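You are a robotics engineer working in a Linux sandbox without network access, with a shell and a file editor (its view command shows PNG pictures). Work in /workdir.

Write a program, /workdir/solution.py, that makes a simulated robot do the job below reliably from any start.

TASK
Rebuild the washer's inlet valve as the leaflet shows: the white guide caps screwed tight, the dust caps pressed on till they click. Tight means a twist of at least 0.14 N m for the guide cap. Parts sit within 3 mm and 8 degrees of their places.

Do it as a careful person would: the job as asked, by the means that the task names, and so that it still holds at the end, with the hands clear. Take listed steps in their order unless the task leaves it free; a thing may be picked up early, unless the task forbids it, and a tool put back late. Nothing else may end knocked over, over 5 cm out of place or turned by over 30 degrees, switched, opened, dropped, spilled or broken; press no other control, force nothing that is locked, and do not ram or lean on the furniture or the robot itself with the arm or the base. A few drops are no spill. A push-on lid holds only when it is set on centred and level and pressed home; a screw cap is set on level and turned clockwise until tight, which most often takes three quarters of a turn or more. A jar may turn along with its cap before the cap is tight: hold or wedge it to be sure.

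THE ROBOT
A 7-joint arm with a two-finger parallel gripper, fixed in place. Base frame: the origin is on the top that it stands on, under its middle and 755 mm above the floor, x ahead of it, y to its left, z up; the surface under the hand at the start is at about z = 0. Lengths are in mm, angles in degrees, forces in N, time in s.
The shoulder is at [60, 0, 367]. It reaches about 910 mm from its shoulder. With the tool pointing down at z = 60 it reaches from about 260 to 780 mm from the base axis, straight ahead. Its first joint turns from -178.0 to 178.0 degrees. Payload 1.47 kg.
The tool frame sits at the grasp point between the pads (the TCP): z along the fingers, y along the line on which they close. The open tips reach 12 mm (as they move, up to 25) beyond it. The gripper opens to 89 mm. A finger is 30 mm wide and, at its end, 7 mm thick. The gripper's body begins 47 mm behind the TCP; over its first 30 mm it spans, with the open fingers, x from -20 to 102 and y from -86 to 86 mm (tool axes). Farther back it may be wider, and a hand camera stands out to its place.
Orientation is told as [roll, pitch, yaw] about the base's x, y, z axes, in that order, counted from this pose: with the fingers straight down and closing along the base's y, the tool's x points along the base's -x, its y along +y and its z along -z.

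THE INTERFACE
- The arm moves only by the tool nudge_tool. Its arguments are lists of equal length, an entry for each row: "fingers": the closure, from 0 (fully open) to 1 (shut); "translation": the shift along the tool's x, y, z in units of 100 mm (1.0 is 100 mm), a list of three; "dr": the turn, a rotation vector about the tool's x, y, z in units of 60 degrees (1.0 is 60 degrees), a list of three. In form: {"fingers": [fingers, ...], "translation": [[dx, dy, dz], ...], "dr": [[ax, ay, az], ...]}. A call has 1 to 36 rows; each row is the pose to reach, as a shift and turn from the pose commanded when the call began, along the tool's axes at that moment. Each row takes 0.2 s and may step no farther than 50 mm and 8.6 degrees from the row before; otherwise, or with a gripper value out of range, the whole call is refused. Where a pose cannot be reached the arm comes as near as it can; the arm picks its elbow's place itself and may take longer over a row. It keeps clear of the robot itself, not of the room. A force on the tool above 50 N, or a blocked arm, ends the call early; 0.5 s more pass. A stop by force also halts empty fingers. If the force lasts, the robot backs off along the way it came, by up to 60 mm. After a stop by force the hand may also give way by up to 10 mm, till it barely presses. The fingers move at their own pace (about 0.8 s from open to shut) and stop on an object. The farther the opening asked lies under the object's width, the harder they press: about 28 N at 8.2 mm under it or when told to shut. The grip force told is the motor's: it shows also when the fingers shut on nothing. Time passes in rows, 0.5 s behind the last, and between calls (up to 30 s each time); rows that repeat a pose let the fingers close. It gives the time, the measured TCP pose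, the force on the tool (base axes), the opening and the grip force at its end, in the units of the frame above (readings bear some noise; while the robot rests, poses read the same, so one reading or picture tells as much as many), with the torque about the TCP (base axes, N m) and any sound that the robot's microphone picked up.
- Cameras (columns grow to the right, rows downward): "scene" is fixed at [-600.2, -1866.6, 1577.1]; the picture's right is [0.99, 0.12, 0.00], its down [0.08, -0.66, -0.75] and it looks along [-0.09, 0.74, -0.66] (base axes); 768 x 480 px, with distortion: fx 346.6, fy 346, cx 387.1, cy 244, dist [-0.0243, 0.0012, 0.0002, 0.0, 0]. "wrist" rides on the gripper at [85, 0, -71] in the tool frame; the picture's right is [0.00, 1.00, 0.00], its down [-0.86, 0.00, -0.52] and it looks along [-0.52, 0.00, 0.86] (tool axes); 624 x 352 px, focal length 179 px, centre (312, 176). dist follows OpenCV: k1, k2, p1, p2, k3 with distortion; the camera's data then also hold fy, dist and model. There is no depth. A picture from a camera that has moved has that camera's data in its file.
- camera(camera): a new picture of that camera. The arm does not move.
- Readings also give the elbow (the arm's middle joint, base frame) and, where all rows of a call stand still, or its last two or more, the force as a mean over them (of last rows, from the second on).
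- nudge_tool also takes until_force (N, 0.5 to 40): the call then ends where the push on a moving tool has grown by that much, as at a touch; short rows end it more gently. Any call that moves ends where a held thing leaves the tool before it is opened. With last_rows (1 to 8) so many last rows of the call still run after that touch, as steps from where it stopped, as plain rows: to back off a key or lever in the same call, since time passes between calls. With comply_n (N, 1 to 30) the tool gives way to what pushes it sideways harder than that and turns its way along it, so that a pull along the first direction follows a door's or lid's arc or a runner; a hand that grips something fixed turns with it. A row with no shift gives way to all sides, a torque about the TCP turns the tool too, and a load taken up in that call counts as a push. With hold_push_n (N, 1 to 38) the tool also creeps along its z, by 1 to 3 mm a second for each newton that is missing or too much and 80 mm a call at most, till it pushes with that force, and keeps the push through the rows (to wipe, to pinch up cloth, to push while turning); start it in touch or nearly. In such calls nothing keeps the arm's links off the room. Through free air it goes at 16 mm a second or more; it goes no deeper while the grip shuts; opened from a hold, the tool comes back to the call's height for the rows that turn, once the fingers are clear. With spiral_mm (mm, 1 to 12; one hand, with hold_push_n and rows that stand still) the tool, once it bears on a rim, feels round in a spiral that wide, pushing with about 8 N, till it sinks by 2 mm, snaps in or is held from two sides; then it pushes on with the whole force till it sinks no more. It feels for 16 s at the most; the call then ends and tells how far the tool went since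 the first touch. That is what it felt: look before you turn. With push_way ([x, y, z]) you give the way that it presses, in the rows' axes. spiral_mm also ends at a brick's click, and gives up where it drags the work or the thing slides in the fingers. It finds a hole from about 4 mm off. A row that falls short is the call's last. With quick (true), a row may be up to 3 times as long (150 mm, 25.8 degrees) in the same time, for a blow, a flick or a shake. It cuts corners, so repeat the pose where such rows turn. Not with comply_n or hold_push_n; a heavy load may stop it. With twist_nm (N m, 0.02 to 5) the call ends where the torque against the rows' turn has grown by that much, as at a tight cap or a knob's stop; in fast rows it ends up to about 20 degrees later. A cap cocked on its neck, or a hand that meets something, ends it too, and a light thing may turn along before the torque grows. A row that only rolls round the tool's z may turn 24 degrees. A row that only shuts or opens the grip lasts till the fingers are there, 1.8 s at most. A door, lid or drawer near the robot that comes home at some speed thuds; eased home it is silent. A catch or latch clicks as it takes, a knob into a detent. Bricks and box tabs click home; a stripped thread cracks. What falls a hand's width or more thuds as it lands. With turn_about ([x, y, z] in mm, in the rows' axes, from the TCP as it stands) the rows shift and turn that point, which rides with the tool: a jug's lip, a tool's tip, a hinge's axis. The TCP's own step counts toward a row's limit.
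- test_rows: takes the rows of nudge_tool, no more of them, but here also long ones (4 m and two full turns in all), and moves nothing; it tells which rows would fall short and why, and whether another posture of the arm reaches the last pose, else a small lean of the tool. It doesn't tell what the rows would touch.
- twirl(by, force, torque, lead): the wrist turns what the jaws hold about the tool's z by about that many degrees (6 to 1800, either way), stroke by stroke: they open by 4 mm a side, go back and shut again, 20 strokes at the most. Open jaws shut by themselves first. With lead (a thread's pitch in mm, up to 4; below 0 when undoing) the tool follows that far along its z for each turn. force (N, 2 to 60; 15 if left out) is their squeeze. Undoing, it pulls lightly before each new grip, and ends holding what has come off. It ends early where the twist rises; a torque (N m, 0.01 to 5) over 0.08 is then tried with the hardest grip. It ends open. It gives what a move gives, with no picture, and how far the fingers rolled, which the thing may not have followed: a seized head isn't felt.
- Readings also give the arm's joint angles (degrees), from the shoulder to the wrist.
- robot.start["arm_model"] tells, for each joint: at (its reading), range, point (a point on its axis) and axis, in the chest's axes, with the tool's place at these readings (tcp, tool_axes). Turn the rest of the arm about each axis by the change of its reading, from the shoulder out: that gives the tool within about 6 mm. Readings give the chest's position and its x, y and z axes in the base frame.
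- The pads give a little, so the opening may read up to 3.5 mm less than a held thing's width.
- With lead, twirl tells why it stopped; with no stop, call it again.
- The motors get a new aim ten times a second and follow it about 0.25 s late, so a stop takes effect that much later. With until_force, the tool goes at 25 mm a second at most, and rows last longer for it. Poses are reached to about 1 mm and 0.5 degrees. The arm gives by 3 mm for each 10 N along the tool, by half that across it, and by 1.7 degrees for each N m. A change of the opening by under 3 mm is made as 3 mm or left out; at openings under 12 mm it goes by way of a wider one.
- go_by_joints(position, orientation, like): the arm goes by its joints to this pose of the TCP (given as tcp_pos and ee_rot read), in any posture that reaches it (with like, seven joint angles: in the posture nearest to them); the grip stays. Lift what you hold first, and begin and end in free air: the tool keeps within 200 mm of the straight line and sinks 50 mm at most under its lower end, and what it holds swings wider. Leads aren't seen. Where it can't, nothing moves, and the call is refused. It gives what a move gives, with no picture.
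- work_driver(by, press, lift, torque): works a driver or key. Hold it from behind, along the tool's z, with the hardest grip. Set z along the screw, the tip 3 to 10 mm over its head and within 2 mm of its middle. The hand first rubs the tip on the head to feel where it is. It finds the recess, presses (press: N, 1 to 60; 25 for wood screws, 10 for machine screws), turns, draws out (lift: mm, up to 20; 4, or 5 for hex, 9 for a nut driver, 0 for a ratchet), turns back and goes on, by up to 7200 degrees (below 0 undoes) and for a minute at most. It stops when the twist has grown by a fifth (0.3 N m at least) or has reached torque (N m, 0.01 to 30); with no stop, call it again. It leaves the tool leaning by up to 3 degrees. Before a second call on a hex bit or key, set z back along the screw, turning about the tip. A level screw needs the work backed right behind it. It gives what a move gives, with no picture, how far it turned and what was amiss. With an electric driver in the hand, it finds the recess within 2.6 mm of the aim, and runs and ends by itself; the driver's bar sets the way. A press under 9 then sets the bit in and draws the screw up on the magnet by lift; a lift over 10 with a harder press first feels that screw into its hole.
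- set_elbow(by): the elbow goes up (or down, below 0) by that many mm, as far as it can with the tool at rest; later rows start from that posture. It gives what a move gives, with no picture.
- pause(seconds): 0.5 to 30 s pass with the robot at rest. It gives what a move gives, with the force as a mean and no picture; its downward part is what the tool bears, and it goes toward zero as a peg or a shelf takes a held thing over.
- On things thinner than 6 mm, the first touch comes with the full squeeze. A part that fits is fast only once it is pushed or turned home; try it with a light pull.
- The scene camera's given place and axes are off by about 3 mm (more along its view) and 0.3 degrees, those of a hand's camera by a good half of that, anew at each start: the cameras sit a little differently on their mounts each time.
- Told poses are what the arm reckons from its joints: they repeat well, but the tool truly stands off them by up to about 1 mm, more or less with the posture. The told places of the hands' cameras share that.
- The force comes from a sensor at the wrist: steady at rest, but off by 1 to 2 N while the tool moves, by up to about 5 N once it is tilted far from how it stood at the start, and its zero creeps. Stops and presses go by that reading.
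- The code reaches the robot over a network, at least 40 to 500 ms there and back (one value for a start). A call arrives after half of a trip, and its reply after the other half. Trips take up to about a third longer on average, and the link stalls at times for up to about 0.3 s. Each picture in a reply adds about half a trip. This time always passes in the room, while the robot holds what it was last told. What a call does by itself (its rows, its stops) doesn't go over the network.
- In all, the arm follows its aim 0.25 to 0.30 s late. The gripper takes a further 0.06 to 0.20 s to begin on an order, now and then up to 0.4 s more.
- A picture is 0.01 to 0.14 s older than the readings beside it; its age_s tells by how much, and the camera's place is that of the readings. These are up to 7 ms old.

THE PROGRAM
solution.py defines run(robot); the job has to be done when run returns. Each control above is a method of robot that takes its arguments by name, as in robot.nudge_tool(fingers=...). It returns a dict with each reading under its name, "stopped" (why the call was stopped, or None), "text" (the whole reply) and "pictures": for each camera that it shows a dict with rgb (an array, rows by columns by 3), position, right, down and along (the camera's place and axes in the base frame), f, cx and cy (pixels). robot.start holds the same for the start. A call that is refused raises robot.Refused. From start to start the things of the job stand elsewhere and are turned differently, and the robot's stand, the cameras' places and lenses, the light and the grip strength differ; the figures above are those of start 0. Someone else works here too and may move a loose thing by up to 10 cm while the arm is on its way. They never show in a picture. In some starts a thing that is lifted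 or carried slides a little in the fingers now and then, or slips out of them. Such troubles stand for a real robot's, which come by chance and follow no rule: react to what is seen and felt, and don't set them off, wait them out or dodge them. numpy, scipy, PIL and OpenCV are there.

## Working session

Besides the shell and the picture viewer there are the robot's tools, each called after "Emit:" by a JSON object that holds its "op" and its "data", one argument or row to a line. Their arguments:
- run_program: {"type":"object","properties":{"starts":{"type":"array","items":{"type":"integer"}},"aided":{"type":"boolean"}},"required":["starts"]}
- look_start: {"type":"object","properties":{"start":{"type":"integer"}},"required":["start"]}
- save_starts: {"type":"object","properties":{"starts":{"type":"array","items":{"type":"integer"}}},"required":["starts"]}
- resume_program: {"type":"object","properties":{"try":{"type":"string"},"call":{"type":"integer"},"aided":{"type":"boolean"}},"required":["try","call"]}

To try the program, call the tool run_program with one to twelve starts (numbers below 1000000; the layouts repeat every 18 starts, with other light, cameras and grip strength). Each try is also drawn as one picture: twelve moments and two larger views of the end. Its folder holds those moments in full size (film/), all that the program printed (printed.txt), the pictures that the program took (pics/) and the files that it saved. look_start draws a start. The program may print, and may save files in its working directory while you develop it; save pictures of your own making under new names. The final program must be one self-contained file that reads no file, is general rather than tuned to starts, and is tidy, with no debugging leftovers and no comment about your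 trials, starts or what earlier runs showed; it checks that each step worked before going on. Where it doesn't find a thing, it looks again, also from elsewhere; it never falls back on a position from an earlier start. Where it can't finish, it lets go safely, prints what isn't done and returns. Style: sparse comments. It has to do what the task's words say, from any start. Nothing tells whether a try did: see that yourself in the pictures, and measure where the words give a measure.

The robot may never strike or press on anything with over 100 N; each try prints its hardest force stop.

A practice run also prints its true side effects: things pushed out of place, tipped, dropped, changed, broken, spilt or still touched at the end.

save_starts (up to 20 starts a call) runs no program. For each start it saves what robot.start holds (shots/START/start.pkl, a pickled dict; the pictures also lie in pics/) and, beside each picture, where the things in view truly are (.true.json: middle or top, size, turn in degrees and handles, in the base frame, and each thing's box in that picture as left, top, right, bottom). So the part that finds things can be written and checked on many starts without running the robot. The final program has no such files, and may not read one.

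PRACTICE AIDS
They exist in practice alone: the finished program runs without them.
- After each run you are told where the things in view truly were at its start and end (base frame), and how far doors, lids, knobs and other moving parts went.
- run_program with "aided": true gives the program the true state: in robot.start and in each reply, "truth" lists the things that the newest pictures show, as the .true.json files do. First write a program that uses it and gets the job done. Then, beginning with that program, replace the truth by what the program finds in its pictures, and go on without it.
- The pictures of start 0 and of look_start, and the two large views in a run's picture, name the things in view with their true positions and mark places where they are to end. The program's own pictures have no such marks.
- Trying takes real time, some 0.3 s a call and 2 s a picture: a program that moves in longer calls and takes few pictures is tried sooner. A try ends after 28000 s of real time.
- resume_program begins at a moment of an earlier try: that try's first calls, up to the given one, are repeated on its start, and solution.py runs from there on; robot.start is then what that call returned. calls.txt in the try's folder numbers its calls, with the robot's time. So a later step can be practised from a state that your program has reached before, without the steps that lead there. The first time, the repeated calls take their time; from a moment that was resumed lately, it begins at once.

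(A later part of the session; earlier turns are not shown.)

```bash
cd /workdir && cat src/c_vision.py
```

```text
# ---------------------------------------------------------------- vision

TINTS = {'steel': (0.03, -0.02), 'ivory': (0.10, -0.20), 'green': (-0.40, -0.42), 'wood': (0.52, -0.38),
         'red': (1.00, -0.10), 'yellow': (0.16, -1.00), 'blue': (-0.65, 0.48)}


def sample(image, uv):
    uv = uv.astype(np.float32)
    return cv2.remap(image, uv[..., 0], uv[..., 1], cv2.INTER_LINEAR, borderMode=cv2.BORDER_REPLICATE)


class View:
    """A wrist picture, prepared for matching shapes against its edges and colours."""

    def __init__(self, picture, tool, gap, mount):
        self.told = Pose(np.array(picture['position'], float), Rotation.from_matrix(
            np.array([picture['right'], picture['down'], picture['along']], float).T).as_matrix())
        self.f, self.centre = picture['f'], np.array([picture['cx'], picture['cy']]) - 0.5
        self.remount(mount)
        self.in_the_way = [(finger_blocks(gap - 0.6) + [Block((-87, -110, -150), (30, 110, -45))], tool)]

        rgb = picture['rgb'].astype(np.float32)
        self.size = np.array(rgb.shape[1::-1])
        rgb = cv2.GaussianBlur(rgb, (0, 0), 0.6)
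        grey = rgb.mean(2)
        level = cv2.GaussianBlur(grey, (0, 0), 5)[..., None] + 25
        gy, gx = (g / level for g in np.gradient(rgb, axis=(0, 1)))
        self.tensor = np.dstack([(gx * gx).mean(2), (gx * gy).mean(2), (gy * gy).mean(2)])
        self.rgb, self.level = rgb, level[..., 0]
        tint = np.log((rgb[..., ::2] + 8) / (rgb[..., 1:2] + 8))
        far = np.array([((tint - np.float32(t)) ** 2).sum(2) for t in TINTS.values()])
        near = np.exp((far.min(0) - far) / 0.06)
        self.colour = dict(zip(TINTS, near / near.sum(0)))
        plain = self.colour['steel'] + self.colour['ivory']
        bright = (grey + 8) / (cv2.GaussianBlur(grey, (0, 0), 9) + 8)
        self.colour.update(thing=1 - self.colour['green'] - self.colour['wood'],
                           steel=plain, ivory=plain * np.clip(4 * bright - 3, 0, 1),
                           white=plain * np.clip(3 * bright - 1.7, 0, 1), black=np.clip(3.8 - 4 * bright, 0, 1))

    def remount(self, mount):
        self.camera = Pose(self.told.world(mount[:3]),
                           self.told.axes @ Rotation.from_rotvec(mount[3:], degrees=True).as_matrix())

    def project(self, points):
        q = self.camera.local(points)
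        return self.centre + self.f * q[..., :2] / np.maximum(q[..., 2:], 1)

    def grain(self, point):
        """The size of a pixel at this point."""
        return max(self.camera.local(point)[2], 60) / self.f

    def sees(self, points):
        uv = self.project(points)
        seen = ((uv > 3) & (uv < self.size - 4)).all(1)
        for shape, pose in self.in_the_way:
            seen &= ~hidden(shape, pose, self.camera.at, points)
        return seen

    def tint(self, colour, points):
        """How much of this colour is seen, as a mean over each row of points."""
        return sample(self.colour[colour], self.project(points)).mean(1)

    def floor(self, colour, xs, ys, z):
        """How much of this colour is seen on a level grid."""
        grid = np.stack(np.meshgrid(xs, ys, [z], indexing='ij'), -1)[:, :, 0]
        share = sample(self.colour[colour], self.project(grid))
        share[share > 0.1] *= self.sees(grid[share > 0.1])
        return share

    def outline(self, shape, pose, pitch):
        """The edge points that face the camera, their normals in the picture, and which of them are in view."""
        eye = self.camera.at
        points, along = map(np.concatenate, zip(*(e for piece in shape for e in piece.edges(pose.local(eye), pitch))))
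        points, along = pose.world(points), along @ pose.axes.T
        front = ~hidden(shape, pose, eye, points)
        points, along = points[front], along[front]
        normals = (self.project(points + 0.1 * along) - self.project(points))[:, ::-1] * [-1, 1]
        return points, normals / (np.linalg.norm(normals, axis=1, keepdims=True) + 1e-9), self.sees(points)

    def skin(self, shape, pose):
        """Surface points in view, by their colour."""
        eye, found = self.camera.at, {}
        for points, out, colour in (face for piece in shape for face in piece.faces()):
            points = pose.world(points)
            facing = (out @ pose.axes.T) @ (eye - pose.at) > 0.3 * norm(eye - pose.at)
            found.setdefault(colour, []).append(points[facing])
        for colour, points in found.items():
            points = np.concatenate(points)
            points = points[~hidden(shape, pose, eye, points) & self.sees(points)]
            if len(points) > 2:
                yield colour, points

    def match(self, shape, pose, shifts=np.zeros((1, 3)), tinted=True):
        """How well the shape fits the picture at each shift from the pose, from 0 to 1."""
        size = sum(piece.r for piece in shape if isinstance(piece, Round))
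        points, n, seen = self.outline(shape, pose, max(1.5 * self.grain(pose.at), min(size / 10, 3)))
        if seen.sum() < np.clip(0.4 * len(seen), 8, 60):
            return np.zeros(len(shifts))
        points, n = points[seen], n[seen]
        tensor = sample(self.tensor, self.project(points + shifts[:, None]))
        across = np.maximum((tensor * np.c_[n[:, 0] ** 2, 2 * n[:, 0] * n[:, 1], n[:, 1] ** 2]).sum(2), 0)
        total = tensor[..., 0] + tensor[..., 2]
        edge = ((2 * across - total) / (total + 1e-5) * np.sqrt(total) / (np.sqrt(total) + 0.04)).mean(1)
        tints = [self.tint(colour, spots + shifts[:, None]) for colour, spots in self.skin(shape, pose) if tinted]
        return np.maximum(edge, 0) * np.prod(np.add(tints, 0.15) / 1.15, axis=0) ** (1 / max(len(tints), 1))

    def scan(self, shape, pose, reach, step, heart=None):
        """The match on a level grid round the pose: the grid's x, its y, and the matches.

        Given a point at the shape's heart, it skips the places where that is hidden or shows bare floor.
        """
        xs, ys = (np.arange(-r, r + step / 2, step) for r in np.broadcast_to(reach, 2))
        scores, worth = np.zeros((len(xs), len(ys))), np.ones((len(xs), len(ys)), bool)
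        if heart is not None:
            worth = self.floor('thing', heart[0] + xs, heart[1] + ys, heart[2]) > 0.3
        for rows in np.array_split(np.arange(len(xs)), math.ceil(len(xs) * step / 42)):
            for columns in np.array_split(np.arange(len(ys)), math.ceil(len(ys) * step / 42)):
                i, j = np.argwhere(worth[np.ix_(rows, columns)]).T + np.c_[[rows[0], columns[0]]]
                if len(i):
                    grid = np.c_[xs[i], ys[j], 0 * i]
                    scores[i, j] = self.match(shape, pose.shifted(grid.mean(0)), grid - grid.mean(0))
        return pose.at[0] + xs, pose.at[1] + ys, scores

    def edges_near(self, shape, pose, reach):
        """For points of the outline: the point, its normal, the edge found within reach pixels, and a weight."""
        points, n, seen = self.outline(shape, pose, 1.2 * self.grain(pose.at))
        points, n = points[seen], n[seen]
        if not len(points):
            return points, n, n, np.zeros(0)
        uv = self.project(points)
        t = np.arange(-reach - 0.75, reach + 0.8, 0.25)
        line = cv2.remap(self.rgb, *np.float32(uv[:, None] + n[:, None] * t[:, None]).transpose(2, 0, 1), cv2.INTER_CUBIC)
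        slope, t = np.linalg.norm(line[:, 4:] - line[:, :-4], axis=2), t[2:-2]
        a, b, c = slope[:, :-2], slope[:, 1:-1], slope[:, 2:]
        peaks = b * (b >= a) * (b > c)
        k = (peaks * np.exp(-0.5 * (t[1:-1] / reach) ** 2)).argmax(1)
        a, b, c, peak = (m[np.arange(len(k)), k] for m in (a, b, c, peaks))
        offset = t[k + 1] + 0.125 * np.clip((a - c) / np.minimum(a - 2 * b + c, -1e-6), -2, 2)
        strength = peak / sample(self.level, uv[None])[0]
        return points, n, uv + n * offset[:, None], np.clip(strength / 0.15 - 0.25, 0, 1)


def fit(views, shape, place, x, slack, reaches=(1.5, 1.25, 1.0)):
    """Adjusts x, within about slack, until the shape at place(x) lies on the edges in the views."""
    start = x = np.array(x, float)
    for reach in reaches:
        pose = place(x)
        seen = [view.edges_near(shape, pose, reach) for view in views]
        own = [pose.local(points) for points, *_ in seen]

        def misses(x):
            now = place(x)
            return np.concatenate([((view.project(now.world(points)) - uv) * n).sum(1) * weight
                                   for view, points, (_, n, uv, weight) in zip(views, own, seen)]
                                  + [0.3 * (x - start) / slack])

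        x = least_squares(misses, x, loss='cauchy', f_scale=0.35).x
    return x


def settle(view, shape, pose, turns=False):
    """The pose, shifted on the level (and turned) to lie on the edges nearby."""
    def place(x):
        return pose.shifted([x[0], x[1], 0], x[2] * turns)

    return place(fit([view], shape, place, [0, 0, 0], [3, 3, 6]))


def locate(view, shape, pose, reach, step=0.6):
    """The best pose of the shape within reach of this one on the level, and its match."""
    xs, ys, scores = view.scan(shape, pose, reach, step)
    i, j = np.unravel_index(scores.argmax(), scores.shape)
    return settle(view, shape, Pose(np.array([xs[i], ys[j], pose.at[2]]), pose.axes)), scores[i, j]


def peaks(xs, ys, scores, apart, least):
    size = 2 * int(apart / (xs[1] - xs[0])) + 1
    i, j = np.nonzero((scores == maximum_filter(scores, size)) & (scores > least))
    return sorted(zip(scores[i, j], xs[i], ys[j]), reverse=True)
```

```bash
cd /workdir && cat src/d_arm.py
```

```text
# ---------------------------------------------------------------- arm

OPEN = 88.8
SHOULDER = np.array([60.0, 0.0, 0.0])


class Setback(Exception):
    """Something went wrong that another attempt may put right."""


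class Stuck(Exception):
    """The job can't be finished."""


def radius(at):
    return norm((at - SHOULDER)[:2])


def bearing(at):
    return math.degrees(math.atan2(at[1], at[0] - SHOULDER[0]))


def wrist_angle(tool):
    """About where the last joint stands in this pose."""
    return wrap(180 + bearing(tool.at) - angles(tool.axes)[2])


def outward(at, z, farthest=math.inf):
    """A point at height z over at, but far enough from the shoulder to be reached."""
    return (SHOULDER + (at - SHOULDER) * np.clip(radius(at), 230, farthest) / radius(at)) * [1, 1, 0] + z * UP


def lean_for(*places):
    """Close to its base the arm only reaches with the fingers leaning toward it."""
    return float(np.clip(0.14 * (250 - min(map(radius, places))), 0, 16))


class Arm:
    """Moves by nudges, and keeps count of the commanded pose that they start from."""

    def __init__(self, robot):
        self.robot, self.reply = robot, robot.start
        self.aim, self.opening = self.tool, min(self.gap, OPEN)
        self.clicks = 0

    @property
    def tool(self):
        axes = Rotation.from_euler('xyz', self.reply['ee_rot'], degrees=True).as_matrix() @ DOWN
        return Pose(np.array(self.reply['tcp_pos'], float), axes)

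    @property
    def gap(self):
        return self.reply['finger_gap']

    @property
    def force(self):
        return np.array(self.reply['force'], float)

    @property
    def joints(self):
        return self.reply['joint angles']

    @property
    def holding(self):
        return self.reply['finger_force'] > 1 and self.gap > 1.2

    def move(self, at=None, axes=None, gap=None, step=40, sweep=8, rest=1, **guards):
        """Goes straight to the pose, by rows of at most step mm and sweep degrees. False if it was stopped."""
        at, axes = self.aim.at if at is None else at, self.aim.axes if axes is None else axes
        self.opening = self.opening if gap is None else min(gap, OPEN)
        while True:
            start = self.aim
            shift = start.local(at)
            spin = spin_of(start.axes.T @ axes)
            count = max(1, math.ceil(max(norm(shift) / step, norm(spin) / sweep) - 1e-6))
            shares = np.minimum(np.arange(1, count + rest + 1) / count, 1)[:36]
            self.reply = self.robot.nudge_tool(fingers=[1 - self.opening / OPEN] * len(shares),
                                               translation=np.outer(shares, shift / 100).tolist(),
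                                               dr=np.outer(shares, spin / 60).tolist(), **guards)
            self.clicks += 'snap' in self.reply['text']
            stopped, share = self.reply['stopped'], shares[-1]
            if stopped:
                share = start.local(self.tool.at) @ shift / (shift @ shift + 1e-9)
            self.aim = Pose(start.world(share * shift),
                            start.axes @ Rotation.from_rotvec(share * spin, degrees=True).as_matrix())
            if stopped and "row's line" not in self.reply['text']:
                self.aim = self.tool
            if stopped and ('limit' in stopped or 'block' in stopped):
                raise Setback('the hand met something')
            if stopped or share == 1:
                return not stopped

    def lift(self, by, step=15, **guards):
        return self.move(self.aim.at + by * UP, step=step, rest=0, **guards)

    def feel_down(self, to, step=1.2):
        """Goes down to this height, unless it touches something on the way. True if it did."""
        return not self.move(np.r_[self.aim.at[:2], to], step=step, rest=0, until_force=3.5)

    def bear_down(self):
        """Presses down with 5 to 25 N."""
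        for _ in range(8):
            if not 5 < self.force[2] < 25:
                self.move(self.aim.at + (0.5 if self.force[2] > 5 else -0.8) * UP)

    def roll(self, by, sink=0.0, sweep=24, **guards):
        """Rolls round the tool's z (clockwise from above), sinking by that many mm a turn."""
        parts = max(1, math.ceil(abs(by) / 170))
        return all(self.move(self.aim.at - sink * by / parts / 360 * UP, self.aim.axes @ turn('z', by / parts),
                             sweep=sweep, rest=0, **guards) for _ in range(parts))

    def travel(self, goal, level, gap=None):
        """Up to the level, across and round the base, and down to the goal."""
        loaded, over = self.holding, outward(goal.at, max(level, goal.at[2]))
        legs = [outward(self.aim.at, level)] if self.aim.at[2] < level - 1 else []
        line = np.linspace((legs or [self.aim.at])[0], over, 6)[1:-1]
        for at in legs + [outward(at, at[2]) for at in line if radius(at) < 215]:
            self.move(at, step=25, rest=0)
            self.mind(loaded)
        if abs(wrist_angle(self.aim) + wrap(wrist_angle(goal) - wrist_angle(self.aim))) > 180:
            self.roll(-self.joints[6])
        self.move(over, goal.axes, gap, step=30, rest=0)
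        self.mind(loaded)
        self.go(goal)

    def mind(self, loaded=True):
        if loaded and not self.holding:
            raise Setback('it slipped out of the fingers')

    def go(self, goal):
        """Goes to the pose, warily if that is low down, and makes up for what the count has drifted."""
        loaded, guard = self.holding, {'until_force': 10} if goal.at[2] < min(self.aim.at[2] - 3, 130) else {}
        there = self.move(goal.at, goal.axes, step=20, **guard)
        if there and norm(self.tool.at - goal.at) > 1.3:
            self.aim = self.tool
            self.move(goal.at, goal.axes)
        self.mind(loaded)
        if not there:
            raise Setback('the hand met something')

    def reaches(self, goal):
        """Whether the arm gets down to this pose from above."""
        unwound = Pose(self.aim.at, self.aim.axes @ turn('z', -self.joints[6]))
        rows = [self.aim.holds(pose) for pose in (unwound, Pose(outward(goal.at, 135), goal.axes), goal)]
        text = self.robot.test_rows(fingers=[0] * len(rows), translation=[(row.at / 100).tolist() for row in rows],
                                    dr=[(spin_of(row.axes) / 60).tolist() for row in rows])['text']
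        note('reaches', goal.at, angles(goal.axes), text[:300])  # DBG
        return abs(wrist_angle(goal)) < 165 and 'short' not in text

    def unfold(self, goal):
        """Goes to the pose by the joints, with the elbow on top; this also sets the count right."""
        if abs(self.joints[2]) > 50 and self.aim.at[2] < 240:
            high = Pose(outward(self.aim.at, 250) + [20, 0, 0], self.aim.axes)
            self.move(high.at)
            self.by_joints(high)
            self.go(goal)
        else:
            self.by_joints(goal)

    def by_joints(self, goal):
        try:
            self.reply = self.robot.go_by_joints(position=goal.at.tolist(), orientation=angles(goal.axes).tolist(),
                                                 like=[bearing(goal.at), 0, 0, 150, 0, 35, wrist_angle(goal)])
            self.aim = self.tool if self.reply['stopped'] else goal
        except self.robot.Refused:
            note('refused', goal.at)  # DBG
            self.go(goal)
```

```bash
cd /workdir && sed -n 1,400p src/e_job.py
```

```text
# ---------------------------------------------------------------- the parts

@dataclass(frozen=True, eq=False)
class Kind:
    name: str
    shape: list
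    usual: float        # how well a plain view of it matches
    width: float        # between the fingers
    grip: float         # height of the finger tips above its foot
    mouth: float        # height of its foot where it may first touch the valve,
    rest: float         # where it comes to rest,
    home: float         # and where it ends
    period: int = 0     # the turn after which it looks the same, unless it is round
    across: int = 270   # the hand's yaw, counted from the part's
    squeeze: float = 9
    lies: tuple = (90,) # its tilts once it has fallen over,
    waist: float = 17   # and how far from its foot the fingers must then bear

    @property
    def height(self):
        return max(piece.top for piece in self.shape)

    @property
    def girth(self):
        return 2 * self.shape[0].r

    @property
    def core(self):
        return [piece for piece in self.shape if isinstance(piece, Round)]


diaphragm = Kind('diaphragm', DIAPHRAGM, 0.65, 14, 9.5, 45.3, 40, 40, squeeze=4.5, lies=(104,), waist=9)
plunger = Kind('plunger', PLUNGER, 0.33, 9, 16, 56, 47, 47, waist=26)
guide_cap = Kind('guide cap', GUIDE_CAP, 0.6, 38, 13, 77, 40.3, 34, lies=(90, 112))
coils = [Kind(f'{c} coil', coil(c), 0.5, 31, 10, 94, 62, 62, 360) for c in ('red', 'yellow', 'blue')]
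screen = Kind('screen', SCREEN, 0.45, 3, 14, 56, 46, 46, 180, 180, lies=(90, 117), waist=6)
dust_caps = [Kind(f'{c} dust cap', dust_cap(c), 0.65, 32, 19, 68, 35, 34) for c in ('red', 'blue')]

STEPS = ([(kind, seat) for kind in (diaphragm, plunger, guide_cap) for seat in SEATS[::-1]] + list(zip(coils, SEATS))
         + [(screen, inlet) for inlet in INLETS] + list(zip(dust_caps, INLETS)))
RECHECKS = list(zip(coils, SEATS))      # the coils sit loosely, so later work may turn them
TIGHT = 0.14
PITCH = 2
TRAY_FLOOR = 5
LEVEL = 150


@dataclass(eq=False)
class Part:
    kind: Kind
    shape: list
    pose: Pose
    score: float = 1.0

    @property
    def middle(self):
        return self.pose.world(self.kind.height / 2 * UP)

    @property
    def stands(self):
        return self.pose.tilt < 8

    @property
    def fallen(self):
        return self.pose.tilt > 45

    @property
    def points(self):
        return rims(self.shape, self.pose)

    def meets(self, other):
        return norm(self.middle - other.middle) < 17

    def refine(self, view, reach):
        """Corrects the pose by this view, and tells how well it matches."""
        turns = self.kind is screen or not self.stands
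        poses = [Pose(self.middle, turn('z', by)).carries(self.pose.shifted(-self.middle))
                 for by in (range(-15, 16, 5) if turns else [0])]
        pose, score = max((locate(view, self.shape, pose, reach) for pose in poses), key=lambda found: found[1])
        self.pose = settle(view, self.shape, pose, turns)
        return score

    def above(self, tool):
        """The tool raised till the fingers are clear of the part."""
        return tool.shifted(max(12, self.points[:, 2].max() + 8 - lowest(tool, self.kind.width)) * UP)

    def lookout(self, tool):
        """The tool raised to where it has a close view of the part."""
        return tool.shifted(max(35, self.above(tool).at[2] - tool.at[2]) * UP)


def as_laid_out(kind):
    """Such a part as it is laid out, on a floor at the origin."""
    shape = kind.core if kind in coils else kind.shape + [HOLDER] * (kind is plunger)
    return [Part(kind, shape, upright(0, 0, 0, yaw)) for yaw in (range(-90, 90, 30) if kind is screen else [-90])]


def as_dropped(kind):
    """The other ways in which it may come to rest there."""
    tilts = [turn('z', heading) @ turn('y', tilt) @ turn('z', roll) for tilt in kind.lies
             for heading in range(0, 180 if kind in (plunger, *coils, *dust_caps) else 360, 15)
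             for roll in ((0, 90) if kind is screen else [0])]
    tilts += [turn('z', heading) @ turn('y', 17) for heading in range(0, 360, 45) if kind.width > 25]
    tilts += [DOWN] * (kind is diaphragm) + [np.eye(3)] * (kind is plunger)
    parts = [Part(kind, kind.core if kind in coils else kind.shape, Pose(-kind.height / 2 * axes[:, 2], axes))
             for axes in tilts]
    return [replace(part, pose=part.pose.shifted(-part.points[:, 2].min() * UP)) for part in parts]


def top_grasp(part, yaw, lean=0.0, aside=0.0):
    axes = part.pose.axes @ hand(yaw - part.pose.yaw, lean)
    return Pose(part.pose.world(part.kind.grip * UP) - axes @ [aside, 0, tip(part.kind.width)], axes)


def top_grasps(part, goal):
    """Ways to take a standing part and bring it to the goal: the tool's pose, the opening, and how awkward it is."""
    kind = part.kind
    plain = part.pose.yaw + kind.across if kind.period else 180
    turns = (0, -9, 9, -18, 18) if kind in coils else (0, 180) if kind is screen else range(-90, 91, 15)
    best = max(lean_for(part.pose.at), lean_for(goal))
    leans = {best, lean_for(part.pose.at), 0, -20 * (radius(part.pose.at) > 680)}
    for by, lean, spare, aside in product(turns, leans, (14, 8), (0, -8, 8)):
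        cost = 0.004 * abs(by) + 0.1 * (best - lean) + 0.15 * (14 - spare) + 0.12 * abs(aside)
        yield top_grasp(part, plain + by, lean, aside), kind.width + spare, cost


def side_grasps(part, leans=(0, -15, 15)):
    """The same for a fallen part: by its sides so that it can be stood up, or else by its ends."""
    kind, axis, floor = part.kind, part.pose.axes[:, 2], part.points[:, 2].min()
    heading = math.degrees(math.atan2(axis[1], axis[0]))
    waist, centre = (part.pose.world(up * UP) for up in (kind.waist, 19.5 if kind is diaphragm else 17))
    if part.pose.tilt > 150:
        ways = [(yaw, 0, 0, kind.girth, waist, waist) for yaw in range(90, 271, 45)]
    else:
        ways = [(heading + by, lean, 0, kind.girth, waist, centre) for by in (0, 180) for lean in leans]
        ways += [(heading + by, 0, aside, kind.height, part.middle, part.middle)
                 for by in (90, 270) for aside in (0, -11, 11)]
    toward = turn('z', bearing(part.middle))
    slants = {0, lean_for(part.middle) - 20 * (radius(part.middle) > 680)}
    for (yaw, lean, aside, width, held_at, over), slant, depth, spare in product(ways, slants, (7, 3), (14, 8)):
        axes = toward @ turn('y', slant) @ toward.T @ hand(yaw, lean)
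        tool = Pose(over - axes @ [aside, 0, tip(width)] - depth * UP, axes)
        tool = tool.shifted(max(0, floor + 1.2 - lowest(tool, width)) * UP)
        bite = tip(width) - tool.local(held_at)[2]
        cost = 0.04 * righting(tool.holds(part.pose))[0] + 0.15 * (21 - min(bite, 7) - spare) + 0.05 * abs(slant)
        if bite > 1:
            yield tool, width + spare, cost + 0.05 * abs(aside)


def righting(own, most=75):
    """The least tilt at which a part held like this can be set down, and the hand's lean for that."""
    options = [(Pose(own.at, hand(0, lean) @ own.axes).tilt, lean) for lean in range(-most, 36)]
    return min(options, key=lambda option: option[0] + 0.1 * abs(option[1]))


def coil_yaw(view, part):
    """The coil's pose, turned to where the colour of its terminal block stands out."""
    block = [(x, 17.4, 18) for x in range(-8, 9)] + [(x, y, 18) for x in (-8, -7, 7, 8) for y in (15.6, 16.5)]
    beside = [(x, y, 18) for x in (-10.8, -9.8, 9.8, 10.8) for y in (15.6, 16.5, 17.4)]
    poses = [part.pose.carries(upright(0, 0, 0, yaw)) for yaw in range(360)]
    on, off = (view.tint(part.shape[0].colour, np.array([pose.world(points) for pose in poses]))
               for points in (block, beside))
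    return poses[uniform_filter1d(on - off, 5, mode='wrap').argmax()]


def right_way_round(view, part):
    """The dust cap's pose, by whether the end that faces the camera is dark within its rim."""
    cap, pose = part.shape[0], part.pose
    at_top = pose.local(view.camera.at)[2] > cap.hi / 2
    rings = pose.world([cap.ring(r, cap.hi * at_top, np.linspace(0, 2 * np.pi, 25)) for r in (6, 14.3)])
    within, rim = np.median(sample(view.rgb.max(2), view.project(rings)), axis=1)
    note('mouth', within / rim, at_top)  # DBG
    return pose.carries(Pose(cap.hi * UP, DOWN)) if (within < 0.8 * rim) == at_top else pose


# ---------------------------------------------------------------- the job

class Job:
    def __init__(self, robot):
        self.robot, self.arm = robot, Arm(robot)
        self.mount = np.zeros(6)
        self.todo = STEPS + RECHECKS
        self.posts = {**{seat: [SEAT] for seat in SEATS}, **{inlet: [INLET] for inlet in INLETS}}
        self.valve = None
        self.trays, self.holders, self.stock, self.misses = [], [], [], []
        self.dropped = {}
        self.held = self.taken_from = None

    # ------------------------------------------------------------ finding the valve

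    @property
    def valve_shape(self):
        return [PLATE] + [piece.moved(*post, 0) for post, pieces in self.posts.items() for piece in pieces]

    def is_on(self, kind, post):
        return kind.shape[0].moved(0, 0, kind.home) in self.posts[post]

    def look(self):
        view = View(self.robot.camera(camera='wrist')['pictures']['wrist'], self.arm.tool, self.arm.gap, self.mount)
        if self.held:
            view.in_the_way.append((self.held.shape, self.arm.tool.carries(self.held.pose)))
        return view

    def look_from(self, x, y, z=LEVEL):
        goal = Pose(outward(np.array([x, y, z], float), z, 670), hand(180))
        self.arm.travel(goal, min(z, LEVEL), None if self.held else OPEN)
        if z > LEVEL or norm(goal.at - self.valve.at) > 270:
            self.arm.unfold(goal)
        return self.look()

    def look_down_on(self, part):
        """A view with the camera straight above the part."""
        over = np.r_[part.middle[:2], max(120, part.middle[2] + 56)]
        options = [Pose(over - LENS[0] * hand(yaw)[:, 0], hand(yaw)) for yaw in (180, 270, 90)]
        self.arm.travel(min(options, key=lambda tool: max(abs(radius(tool.at) - 470), 230)), over[2], OPEN)
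        return self.look()

    def spot_valve(self, view, x, y):
        """The best pose of the valve round (x, y), found by the pattern of its five posts."""
        groups = {}
        for post, pieces in self.posts.items():
            groups.setdefault(tuple(piece for piece in pieces if isinstance(piece, Round)), []).append(post)
        maps = {}
        for rounds, posts in groups.items():
            xs, ys, scores = view.scan(rounds, upright(x, y, 0), (180, 300), 2)
            maps.update(dict.fromkeys(posts, np.float32(maximum_filter(scores, 3))))
        guesses = []
        for yaw in range(-180, 180, 2):
            total = sum(cv2.warpAffine(scores, np.c_[np.eye(2), -(turn('z', yaw)[:2, :2] @ post)[::-1] / 2],
                                       scores.shape[::-1]) for post, scores in maps.items())
            i, j = np.unravel_index(total.argmax(), total.shape)
            guesses.append((total[i, j], xs[i], ys[j], yaw))
        poses = [settle(view, self.valve_shape, upright(x, y, 0, yaw), True) for _, x, y, yaw in sorted(guesses)[-8:]]
        return max(poses, key=lambda pose: view.match(self.valve_shape, pose)[0])

    def track_valve(self, view):
        """Corrects the valve's pose by this view; false if it isn't there."""
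        shape = self.valve_shape
        pose, _ = max((locate(view, shape, self.valve.shifted(0, yaw), 8, 1) for yaw in (0, -3, 3)), key=lambda f: f[1])
        pose = settle(view, shape, settle(view, shape, pose, True), True)
        found = view.match(shape, pose, tinted=False)[0] > 0.27
        note('valve', pose.at[:2], pose.yaw, view.match(shape, pose, tinted=False)[0])  # DBG
        if found:
            self.valve = pose
        return found

    def find_valve(self):
        for x, y in ((300, -250), (300, -50), (300, -450), (380, -250)):
            overview = self.look_from(x, y, 250)
            self.valve = self.spot_valve(overview, x, y)
            note('spotted', self.valve.at, self.valve.yaw)  # DBG
            if self.track_valve(self.look_from(self.valve.at[0] + 20, self.valve.at[1])):
                return overview
        raise Stuck('the valve is not in sight')

    def find_trays(self, view):
        xs, ys = np.arange(60, 560, 4.0), np.arange(-850, 350, 4.0)
        green = cv2.blur(view.floor('green', xs, ys, TRAY_FLOOR), (55, 55), borderType=cv2.BORDER_CONSTANT)
        for _, x, y in peaks(xs, ys, green, 150, 0.3):
            if all(math.dist((x, y), tray.at[:2]) > 150 for tray in self.trays):
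                self.trays.append(upright(x, y, 0))

    def begin(self):
        """Finds the valve and the trays, and from several views of the valve how the camera sits on the hand."""
        arm = self.arm
        arm.move(np.r_[np.minimum(arm.aim.at[:2], (380, -200)), 330])
        arm.by_joints(Pose(np.array([300.0, -250, 250]), hand(180)))
        views = [self.find_valve()]
        self.find_trays(views[0])
        for y in (0, -500):
            if len(self.trays) < 2:
                self.find_trays(self.look_from(300, y, 250))
        if not self.trays:
            raise Stuck('no tray is in sight')
        arm.travel(Pose(outward(self.valve.at, 120), hand(180)), 120)
        views.append(self.look())
        for by in (-80, 160, 80):
            arm.roll(by)
            views.append(self.look())
        arm.roll(-160)
        surveys = [self.look_from(tray.at[0] + 20, tray.at[1]) for tray in self.trays]
        views += surveys

        def place(x):
            for view in views:
                view.remount(x[3:])
            return upright(x[0], x[1], 0, x[2])

        x = fit(views, self.valve_shape, place, np.r_[self.valve.at[:2], self.valve.yaw, self.mount],
                [5, 5, 5, 3, 3, 3, 0.5, 0.5, 0.5], (6, 5, 4, 3, 2.5, 2, 1.5, 1.25, 1, 1))
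        self.valve, self.mount = place(x), x[3:]
        note('calibration', x, [view.match(self.valve_shape, self.valve)[0] for view in views])  # DBG
        rim = [replace(TRAY, rim_only=True)]
        self.trays = [settle(view, rim, locate(view, rim, tray, 16, 1)[0], True) for view, tray in zip(surveys, self.trays)]
        note('trays', [(tray.at, tray.yaw) for tray in self.trays])  # DBG
        for view, tray in zip(surveys, self.trays):
            self.take_stock(view, *tray.at[:2])

    # ------------------------------------------------------------ finding the parts

    def floor_under(self, view, at):
        """The height of the plate, tray or table round this point, and whether look-alikes abound there."""
        if (np.abs(self.valve.local(at)) < PLATE.hi)[:2].all():
            return PLATE.top, True
        ring = HOLDER.ring(24, TRAY_FLOOR, np.linspace(0, 2 * np.pi, 36)) + at * [1, 1, 0]
        green, wood = (view.tint(colour, ring[None])[0] for colour in ('green', 'wood'))
        on_tray = any(np.abs(tray.local(at)[:2]).max() < TRAY.hi[0] for tray in self.trays)
        on_leaflet = at[0] > self.trays[0].at[0] + 150 and all(abs(at[1] - tray.at[1]) > 100 for tray in self.trays)
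        return TRAY_FLOOR * (green > 3 * wood or on_tray and 3 * green > wood), on_leaflet or radius(at) < 130

    def matches(self, view, kind, x, y, reach, dropped=False):
        """What looks like such a part round (x, y), laid out or dropped."""
        usual, found = max(kind.usual, 0.45 * dropped), []
        for part in (as_dropped if dropped else as_laid_out)(kind):
            part.pose = part.pose.shifted([x, y, TRAY_FLOOR])
            scan = view.scan(part.shape, part.pose, reach, 1.5 if reach > 20 else 1, part.middle if dropped else None)
            found += [replace(part, pose=Pose(np.r_[at, part.pose.at[2]], part.pose.axes), score=score / usual)
                      for score, *at in peaks(*scan, 8, 0.4 * usual)]
        best = []
        for part in sorted(found, key=lambda part: -part.score):
            if len(best) < 12 and not any(part.meets(other) and part.fallen == other.fallen for other in best):
                best.append(part)
        for part in best:
            ray, (floor, doubtful) = part.middle - view.camera.at, self.floor_under(view, part.middle)
            part.pose = part.pose.shifted(ray / ray[2] * (floor - TRAY_FLOOR))
            if dropped:
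                part.score = part.refine(view, 2) / usual - 0.1
            part.score -= doubtful * (0.2 if kind.width > 10 else 0.5)
        return [part for part in best if part.score > 0.5 and view.sees(part.middle[None])[0]]

    def take_stock(self, view, x, y):
        """Lists anew the parts that lie round (x, y)."""
        def enter(parts):
            for part in sorted(parts, key=lambda part: -part.score - 0.3 * (part.kind.width > 10)):
                if view.sees(part.middle[None])[0] and not any(map(part.meets, self.stock)):
                    self.stock.append(part)
                    view.in_the_way.append((part.shape, part.pose))

        view.in_the_way.append((self.valve_shape, self.valve))
        kinds = dict.fromkeys(kind for kind, post in self.todo if not self.is_on(kind, post))
        known = [part for part in self.stock if abs(part.middle[:2] - (x, y)).max() <= 120]
        self.stock = [part for part in self.stock if part not in known]
        found = [part for kind in kinds for part in self.matches(view, kind, x, y, 120)]
        enter(part for part in found if part.score > 0.9)
        enter(found + [part for kind in kinds if kind in self.dropped for part in self.matches(view, kind, x, y, 120, True)])
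        self.stock += [part for part in known
                       if not any(map(part.meets, self.stock)) and view.sees(part.points).mean() < 0.85]
        note('stock', *[f'{p.kind.name} {p.middle[0]:.0f} {p.middle[1]:.0f} {p.score:.2f}{"" if p.stands else " T%.0f" % p.pose.tilt};' for p in self.stock if abs(p.pose.at[:2] - (x, y)).max() <= 120])  # DBG

    def misses_near(self, part):
        return sum(kind is part.kind and norm(at - part.middle) < 8 for kind, at in self.misses)

    def examine(self, part, least):
        """Settles from close by how the part lies. False if it turns out to be none."""
        view = self.look_down_on(part)
        view.in_the_way.append((self.valve_shape, self.valve))
        view.in_the_way += [(other.shape, other.pose) for other in self.neighbours(part) if other.score > 0.9]
        seen = max((seen for dropped in (False, True) for seen in self.matches(view, part.kind, *part.middle[:2], 14, dropped)),
                   key=lambda seen: seen.score, default=None)
        note('examine', part.kind.name, part.middle, part.score, part.pose.tilt, '->', seen and (seen.middle, seen.score, seen.pose.tilt))  # DBG
        if not seen or seen.score < least:
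            self.misses += [(part.kind, part.middle)] * 4
            return False
        part.shape = part.shape if part.stands and seen.stands else seen.shape
        part.pose, part.score = settle(view, seen.shape, seen.pose), seen.score
        if part.kind in dust_caps:
            if part.fallen:
                self.arm.travel(part.lookout(self.choose(part, side_grasps(part, [0]))[0]), 135)
                view = self.look()
                self.sight(view, part, 10)
            part.pose = right_way_round(view, part)
        return True

    def find(self, kind):
        """Looks for such a part on the trays, then all round them, and at last also for one that has fallen over."""
        def promise(part):
            return part.score - 0.15 * self.misses_near(part)

        def near(spot):
            return sorted((part for part in self.stock if part.kind is kind and self.misses_near(part) < 4
                           and abs(part.middle - spot)[:2].max() <= 120), key=promise, reverse=True)

        def rank(spot):
            return -max([0.6, *map(promise, near(spot))]), norm(spot - self.dropped.get(kind, spot))

        spots = [tray.at for tray in self.trays]
        x, ys = spots[0][0], [y for _, y, _ in spots]
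        spots += [np.array([x + by, y, 0]) for y in np.arange(min(ys) - 200, max(ys) + 300, 200) for by in (100, -100)]
        for least in (0.66, 0.55) if kind in self.dropped else (0.66, 0.66, 0.55):
            for spot in sorted((spot for spot in spots if radius(spot) < 850), key=rank):
                self.take_stock(self.look_from(spot[0] + 20, spot[1]), *spot[:2])
                for part in near(spot)[:3]:
                    if part.score > least and kind not in self.dropped or self.examine(part, least):
                        return part
            self.dropped.setdefault(kind, self.valve.at)
            self.misses = []
        raise Stuck(f'no {kind.name} is in sight')

    # ------------------------------------------------------------ picking up
```

```bash
cd /workdir && sed -n 400,760p src/e_job.py
```

```text
    def fixtures(self):
        """Points to keep off: the valve, trays and holders, the leaflet that leans beside them, and what is beyond."""
        x, ys = self.trays[0].at[0], [tray.at[1] for tray in self.trays]
        leaflet = [(x + 145 + 0.74 * z, y, z)
                   for y in np.arange(min(ys) + 100, max(ys) - 90, 15) for z in range(0, 270, 15)]
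        beyond = [(x + 285, y, z) for y in range(-900, 400, 30) for z in range(0, 160, 30)]
        return np.concatenate([rims(self.valve_shape, self.valve), np.reshape(leaflet + beyond, (-1, 3))]
                              + [rims([TRAY], tray) for tray in self.trays]
                              + [rims([HOLDER], holder) for holder in self.holders])

    def neighbours(self, part):
        return [other for other in self.stock
                if 17 < norm(other.middle - part.middle) < 170 and other.score > 0.55 and self.misses_near(other) < 2]

    def choose(self, part, grasps):
        """The best grasp in reach: the tool's pose, the opening, and the part that is in its way or view, if any."""
        fixed, own, others = self.fixtures(), part.points, {other: other.points for other in self.neighbours(part)}
        fixed = fixed[np.linalg.norm(fixed - part.middle, axis=1) < 300]
        options = []
        for tool, gap, cost in grasps:
            eye = part.lookout(tool).world(LENS)
            rooms = {other: room_to_shut(tool, gap, points) - 12 * hidden(other.shape, other.pose, eye, own).mean()
                     for other, points in others.items()}
            room = room_to_shut(tool, gap, fixed)
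            if room > 1.2:
                blocker = min((other for other in rooms if rooms[other] < 1.2), key=rooms.get, default=None)
                options.append((cost - min([room, *rooms.values()]), tool, gap, blocker))
        options.sort(key=lambda option: option[0])
        unreached, skip = [], 2 * self.misses_near(part)
        for _, tool, gap, blocker in options[skip:] + options[:skip]:
            if not any(np.allclose(tool.axes, axes) for axes in unreached):
                if self.arm.reaches(tool):
                    note('grasp', _, angles(tool.axes), gap, tool.holds(part.pose).at, blocker and blocker.kind.name)  # DBG
                    return tool, gap, blocker
                unreached.append(tool.axes)
        raise Setback('it is out of reach')

    def sight(self, view, part, reach):
        """Corrects the part's pose by this view."""
        view.in_the_way += [(other.shape, other.pose) for other in self.neighbours(part)]
        seen = replace(part)
        score = seen.refine(view, reach)
        note('near', part.kind.name, score, seen.pose.at, seen.pose.yaw)  # DBG
        if score < (0.5 if part.middle[2] < 45 else 0.3) * part.kind.usual:
            raise Setback('it is not where it was seen')
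        part.pose = seen.pose

    def grip(self, part, tool, gap):
        """Takes hold of the part by this grasp, corrected by a close look."""
        arm, kind, hold = self.arm, part.kind, part.pose.holds(tool)
        arm.travel(part.lookout(tool), 135, gap)
        self.sight(self.look(), part, 10)
        tool = part.pose.carries(hold)
        arm.go(part.above(tool))
        if not any(arm.move(tool.at, step=5, until_force=6) for _ in range(2)) and arm.tool.at[2] > tool.at[2] + 2:
            raise Setback('the fingers met something beside it')
        pose, score = locate(self.look(), part.shape, part.pose, 5)
        note('between', score, pose.at - part.pose.at)  # DBG
        if score > 0.5 * kind.usual and norm(pose.at - part.pose.at) > 3 and part.stands:
            raise Setback('it is not between the fingers')
        arm.move(gap=max(0, kind.width - kind.squeeze), rest=2)
        if not (arm.holding and kind.width - 6 < arm.gap < (gap - 2 if part.fallen else kind.width + 4)):
            raise Setback('the fingers did not get hold of it')
        own = arm.tool.holds(part.pose).shifted([0, -arm.tool.local(part.middle)[1], 0])
        self.held, self.taken_from = Part(kind, kind.shape, own), arm.aim

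    def sight_coil(self, part, reach):
        view = self.look_down_on(part)
        self.sight(view, part, reach)
        part.pose = coil_yaw(view, part)
        note('coil yaw', part.pose.yaw, self.valve.yaw if part.pose.at[2] > 20 else -90)  # DBG

    def pick(self, part, goal=None):
        """Lifts the part. If it is meant for a goal, another part that is in the way is put aside first."""
        try:
            if part.kind in coils and not part.fallen:
                self.sight_coil(part, 10)
            grasps = side_grasps(part) if part.fallen else top_grasps(part, part.pose.at if goal is None else goal)
            tool, gap, blocker = self.choose(part, grasps)
            if blocker and goal is not None:
                self.pick(blocker)
                self.put_aside()
                raise Setback(f'a {blocker.kind.name} was in its way')
            self.grip(part, tool, gap)
        except Setback:
            self.misses.append((part.kind, part.middle))
            raise
        self.stock = [other for other in self.stock if other is not part]
        self.misses = [(kind, at) for kind, at in self.misses if norm(at - part.middle) > 100]
        self.holders += [part.pose] * (HOLDER in part.shape)
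        self.arm.lift(22, step=10)
        self.arm.mind()

    def let_go(self):
        kind, self.held = self.held.kind, None
        self.arm.move(gap=self.arm.gap + 12)
        self.arm.lift(kind.height - kind.grip + 10)

    def set_down(self, tool, yaw=None):
        """Lets go of the held part at this pose, and leans the hand only over the spot if its yaw is given."""
        high = Pose(outward(tool.at, 160), tool.axes if yaw is None else hand(yaw))
        self.arm.travel(high, 160)
        self.arm.travel(tool.shifted(22 * UP), 160)
        self.arm.feel_down(tool.at[2] - 2)
        self.let_go()
        self.arm.move(high.at)
        self.arm.move(axes=high.axes)

    def put_aside(self):
        """Sets the held part on the table in front of a tray, as upright as the hand can."""
        held, gap = self.held, self.arm.gap + 12
        points = np.concatenate([self.fixtures()] + [part.points for part in self.stock])
        spots = [tray.at + [155, math.copysign(out, tray.at[1] - self.valve.at[1]), 0]
                 for tray in self.trays for out in (0, 40, 80, 120)]
        options = []
        for spot, yaw, (tilt, lean) in product(spots, range(90, 271, 45), {righting(held.pose, most) for most in (75, 60)}):
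            tool = Pose(np.zeros(3), hand(yaw, lean))
            part = Part(held.kind, held.kind.core, tool.carries(held.pose))
            tool.at = spot - np.r_[part.middle[:2], min(part.points[:, 2].min(), lowest(tool, gap) - 1)]
            room = min(clearance(tool, gap, points), np.linalg.norm(points - spot, axis=1).min() - 20, 25)
            if room > 3 and norm(spot) < 700:
                cost = tilt - room + 0.02 * abs(yaw - 180) + 0.01 * norm(spot - self.arm.aim.at)
                options.append((cost, spot, tool, yaw))
        for _, spot, tool, yaw in sorted(options, key=lambda option: option[0]):
            if self.arm.reaches(tool):
                note('ASIDE', spot, angles(tool.axes), tool.carries(held.pose).tilt, tool.carries(held.pose).at[2])  # DBG
                self.set_down(tool, yaw)
                self.stock.append(Part(held.kind, held.kind.core, upright(*spot), 0.7))
                self.dropped[held.kind] = spot
                return
        self.set_down(self.taken_from)

    # ------------------------------------------------------------ setting in

    def tool_for(self, post, height):
        """The tool's pose that holds the part upright over the post, with its foot at this height."""
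        kind, own = self.held.kind, self.held.pose
        axes = self.valve.axes @ own.axes.T
        if not kind.period:
            axes = turn('z', self.valve.yaw + kind.across - angles(axes)[2]) @ axes
        elif abs(wrap(angles(axes)[2] - 170)) > 90:
            axes = turn('z', kind.period) @ axes
        return Pose(self.valve.world([*post, height]) - axes @ own.at, axes)

    @property
    def foot(self):
        return self.arm.tool.world(self.held.pose.at)[2]

    def check_hold(self, view):
        """Notes how far the part has slid or swung in the fingers."""
        held, tool = self.held, self.arm.tool
        del view.in_the_way[1:]
        pad = np.array([0, 0, tip(self.arm.gap) - 5])
        slides = np.array([(x, 0, z) for x in np.arange(-5, 5.1, 0.5) for z in np.arange(-3, 12, 0.5)])
        slight = slides[np.abs(slides).max(1) <= 1.5]
        best = max(view.match(held.shape, tool.carries(held.pose), slight @ tool.axes.T).max() + 0.12, 0.4)
        note('in hand', view.match(held.shape, tool.carries(held.pose), slight @ tool.axes.T).max())  # DBG
        for own in [Pose(pad, turn('y', swing)).carries(held.pose.shifted(-pad)) for swing in range(-20, 21, 4)]:
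            scores = view.match(held.shape, tool.carries(own), slides @ tool.axes.T)
            if scores.max() > best:
                best, held.pose = scores.max(), own.shifted(slides[scores.argmax()])
                note('SLID', scores.max(), spin_of(own.axes @ DOWN), slides[scores.argmax()])  # DBG

    def carry(self, post):
        kind = self.held.kind
        clear = max(65, *(piece.top for piece in self.valve_shape)) + 14
        self.arm.travel(self.tool_for(post, kind.mouth + (12 if kind.mouth > 70 else 22)),
                        self.tool_for(post, clear).at[2])
        view = self.look()
        if not self.track_valve(view):
            self.find_valve()
            raise Setback('the valve was not where it was seen')
        if kind is not screen:
            self.check_hold(view)

    def insert(self, post):
        """Lowers the held part till it rests, and feels round for the way where it catches."""
        arm, kind = self.arm, self.held.kind
        arm.go(self.tool_for(post, kind.mouth + 7))
        free, bottom = arm.force, self.tool_for(post, kind.rest - 7).at
        lowest, centre, tries = math.inf, bottom[:2], 0
        while tries < 25:
            touched = arm.feel_down(bottom[2])
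            arm.mind()
            note('down', self.foot, arm.aim.at[:2] - bottom[:2], arm.force - free)  # DBG
            if not touched:
                raise Setback('it met no seat')
            tries += 1
            if self.foot < kind.rest + (1.3 if tries < 5 else 2.5 if kind.rest < 45 else 6):
                return
            if self.foot < lowest - 1:
                lowest, tries = self.foot, 0
                centre = arm.aim.at[:2] + np.clip(0.15 * (arm.force - free)[:2], -0.6, 0.6)
            aside = 0.45 * math.sqrt(tries) * turn('z', 137.5 * tries)[:2, 0]
            arm.move(np.r_[centre + aside, arm.aim.at[2] + 2 * (tries > 0)])
        raise Setback('it would not go in')

    # ------------------------------------------------------------ making fast

    def screw(self, part, post):
        """Screws the guide cap down till it is well tight, bearing on it so that the valve stays put."""
        arm, kind, turned, firm = self.arm, guide_cap, 0, 0
        arm.travel(part.above(top_grasp(part, 180)), 135, kind.width + 9)
        for _ in range(8):
            height = max(kind.home, kind.rest - PITCH * turned / 360) + kind.grip + tip(kind.width)
            arm.move(self.valve.world([*post, height + 1.5]), hand(angles(arm.aim.axes)[2]), step=15, rest=0)
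            arm.roll(-125 - arm.joints[6])
            arm.move(gap=kind.width - kind.squeeze)
            arm.mind()
            arm.lift(-1.5)
            arm.bear_down()
            before = angles(arm.tool.axes)[2]
            free = arm.roll(250, PITCH, 20 if turned < 700 else 10, twist_nm=0.1)
            turned += (before - angles(arm.tool.axes)[2] + 10) % 360 - 10
            note('  stroke', turned, arm.reply['wrist_torque'], arm.force, arm.tool.at - arm.aim.at, [round(j) for j in arm.joints])  # DBG
            while not free and firm < 10 and arm.joints[6] < 160:
                arm.bear_down()
                arm.move(axes=arm.aim.axes @ turn('z', 2))
                turned += 2
                twist = arm.reply['wrist_torque'][2]
                firm += (twist > 1.4 * TIGHT) + 10 * (twist > 2.4 * TIGHT)
                note('  step', arm.reply['wrist_torque'], arm.force, arm.tool.at - arm.aim.at)  # DBG
            arm.move(gap=kind.width + 9)
            if firm >= 10:
                note('screwed', turned)  # DBG
                arm.lift(kind.height - kind.grip + 10)
                arm.roll(-arm.joints[6])
                return
        raise Stuck('a guide cap would not get tight')

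    def press(self, kind, post, most):
        """Presses on the part with shut fingers till it clicks, or with this force at the most."""
        arm, clicks = self.arm, self.arm.clicks
        axes = hand(180, lean_for(self.valve.world([*post, 0])) / 2)
        top = self.valve.world([*post, kind.home + kind.height]) - axes[:, 2] * tip(0)
        arm.travel(Pose(top + 25 * UP, axes), 135, 0)
        free = arm.force[2]
        arm.feel_down(top[2] - 4)
        while arm.force[2] - free < most and arm.clicks == clicks and arm.aim.at[2] > top[2] - 16:
            arm.move(arm.aim.at - (1.5 if 10 < most - arm.force[2] + free else 0.7) * UP, step=1)
        note('pressed', arm.force, arm.tool.at[2] - top[2], arm.clicks - clicks)  # DBG
        arm.lift(25)

    def align(self, part, post):
        """Turns the coil on its stem till its terminals face the inlets. True if they do."""
        for _ in range(4):
            self.sight_coil(part, 3)
            if abs(wrap(part.pose.yaw - self.valve.yaw)) < 5:
                return True
            note('ALIGN')  # DBG
            self.grip(part, *self.choose(part, top_grasps(part, part.pose.at))[:2])
            tool = self.tool_for(post, part.kind.home + 1)
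            self.arm.move(tool.at, tool.axes)
            self.let_go()
        return False

    def inspect(self, kind, post):
        """The part as it sits on its post, if it is there."""
        view = self.look_from(self.valve.at[0] + 20, self.valve.at[1], 135)
        if not self.track_valve(view):
            self.find_valve()
            view = self.look()
        view.in_the_way.append((self.valve_shape, self.valve))
        home = Pose(self.valve.world([*post, kind.home]), self.valve.axes)
        ups = np.arange(-2, kind.mouth - kind.home + 2, 0.25)
        scores = view.match(kind.shape[1:] if kind is screen else kind.core, home, ups[:, None] * UP)
        note('check', scores.max(), ups[scores.argmax()])  # DBG
        if scores.max() > 0.42 * kind.usual:
            return Part(kind, kind.core if kind in coils else kind.shape, home.shifted(ups[scores.argmax()] * UP))
        return None

    def fasten(self, part, post, clicks):
        """Screws, presses or turns the part home. True if it then sits as it should."""
        kind = part.kind
        if kind in coils:
            return part.pose.at[2] < kind.home + 3 and self.align(part, post)
        if kind is guide_cap:
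            if part.pose.at[2] > kind.rest + 4:
                return False
            self.screw(part, post)
            seen = self.inspect(kind, post)
            if not seen or seen.pose.at[2] > kind.home + 3:
                raise Stuck('a guide cap is tight but not down on its seat')
            return True
        if kind in dust_caps:
            for _ in range(2):
                if self.arm.clicks == clicks and part.pose.at[2] < kind.home + 15:
                    self.press(kind, post, 40)
            return self.arm.clicks > clicks and self.inspect(kind, post) is not None
        for most in (4, 10):
            if part and part.pose.at[2] > kind.home + 1.9:
                self.press(kind, post, most)
                part = self.inspect(kind, post)
        return part is not None and part.pose.at[2] < kind.home + 3

    # ------------------------------------------------------------ the steps

    def fit_part(self, kind, post):
        note('=====', kind.name, post)  # DBG
        clicks, tries = self.arm.clicks, 0
        for attempt in range(16):
            try:
                if self.held and tries > 1:
                    self.put_aside()
                if not self.held:
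                    part = self.inspect(kind, post) if attempt or self.is_on(kind, post) else None
                    pieces = [piece.moved(0, 0, kind.home) for piece in kind.shape if piece.colour]
                    self.posts[post] = [piece for piece in self.posts[post] if piece not in pieces]
                    if part and self.fasten(part, post, clicks):
                        self.posts[post] += pieces
                        return
                    if part: note('SITS BADLY', part.pose.at, part.pose.yaw)  # DBG
                    tries, part = math.inf, part or self.find(kind)
                    self.pick(part, self.valve.world([*post, 0]))
                    if not part.stands or righting(self.held.pose)[1] < -10:
                        self.put_aside()
                        raise Setback('it had to be set down for a better hold')
                    tries = 0
                tries += 1
                self.carry(post)
                self.insert(post)
                self.let_go()
            except Setback as setback:
                print(f'Trying the {kind.name} again: {setback}.')
                note('SETBACK', setback)  # DBG
                self.back_off()
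        raise Stuck(f'the {kind.name} could not be fitted')

    def back_off(self):
        """Raises the hand off whatever it is at, and lets go of nothing but what is lost already."""
        arm = self.arm
        if self.held and not arm.holding:
            self.dropped[self.held.kind] = (self.taken_from.at + arm.aim.at) / 2
            self.held = None
        if not self.held:
            arm.move(gap=max(arm.opening, arm.gap + 8))
        arm.lift(max(0, min(45, 135 - arm.aim.at[2]) if radius(arm.aim.at) > 190 else 68 - arm.aim.at[2]))

    def withdraw(self):
        self.back_off()
        if self.held:
            self.set_down(self.taken_from)
        self.arm.travel(Pose(np.array([300.0, -250, 250]), hand(180)), LEVEL, OPEN)


def run(robot):
    job = Job(robot)
    try:
        job.begin()
        while job.todo:
            job.fit_part(*job.todo[0])
            job.todo.pop(0)
        print('The valve is rebuilt.')
    except (Stuck, Setback, robot.Refused) as trouble:
        note('STUCK', trouble)  # DBG
        print(f'Stopped: {trouble}. Not done:', ', '.join(dict.fromkeys(kind.name for kind, _ in job.todo)))
    try:
        job.withdraw()
    except (Setback, robot.Refused) as trouble:
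        print(f'The hand could not be drawn clear: {trouble}.')
```

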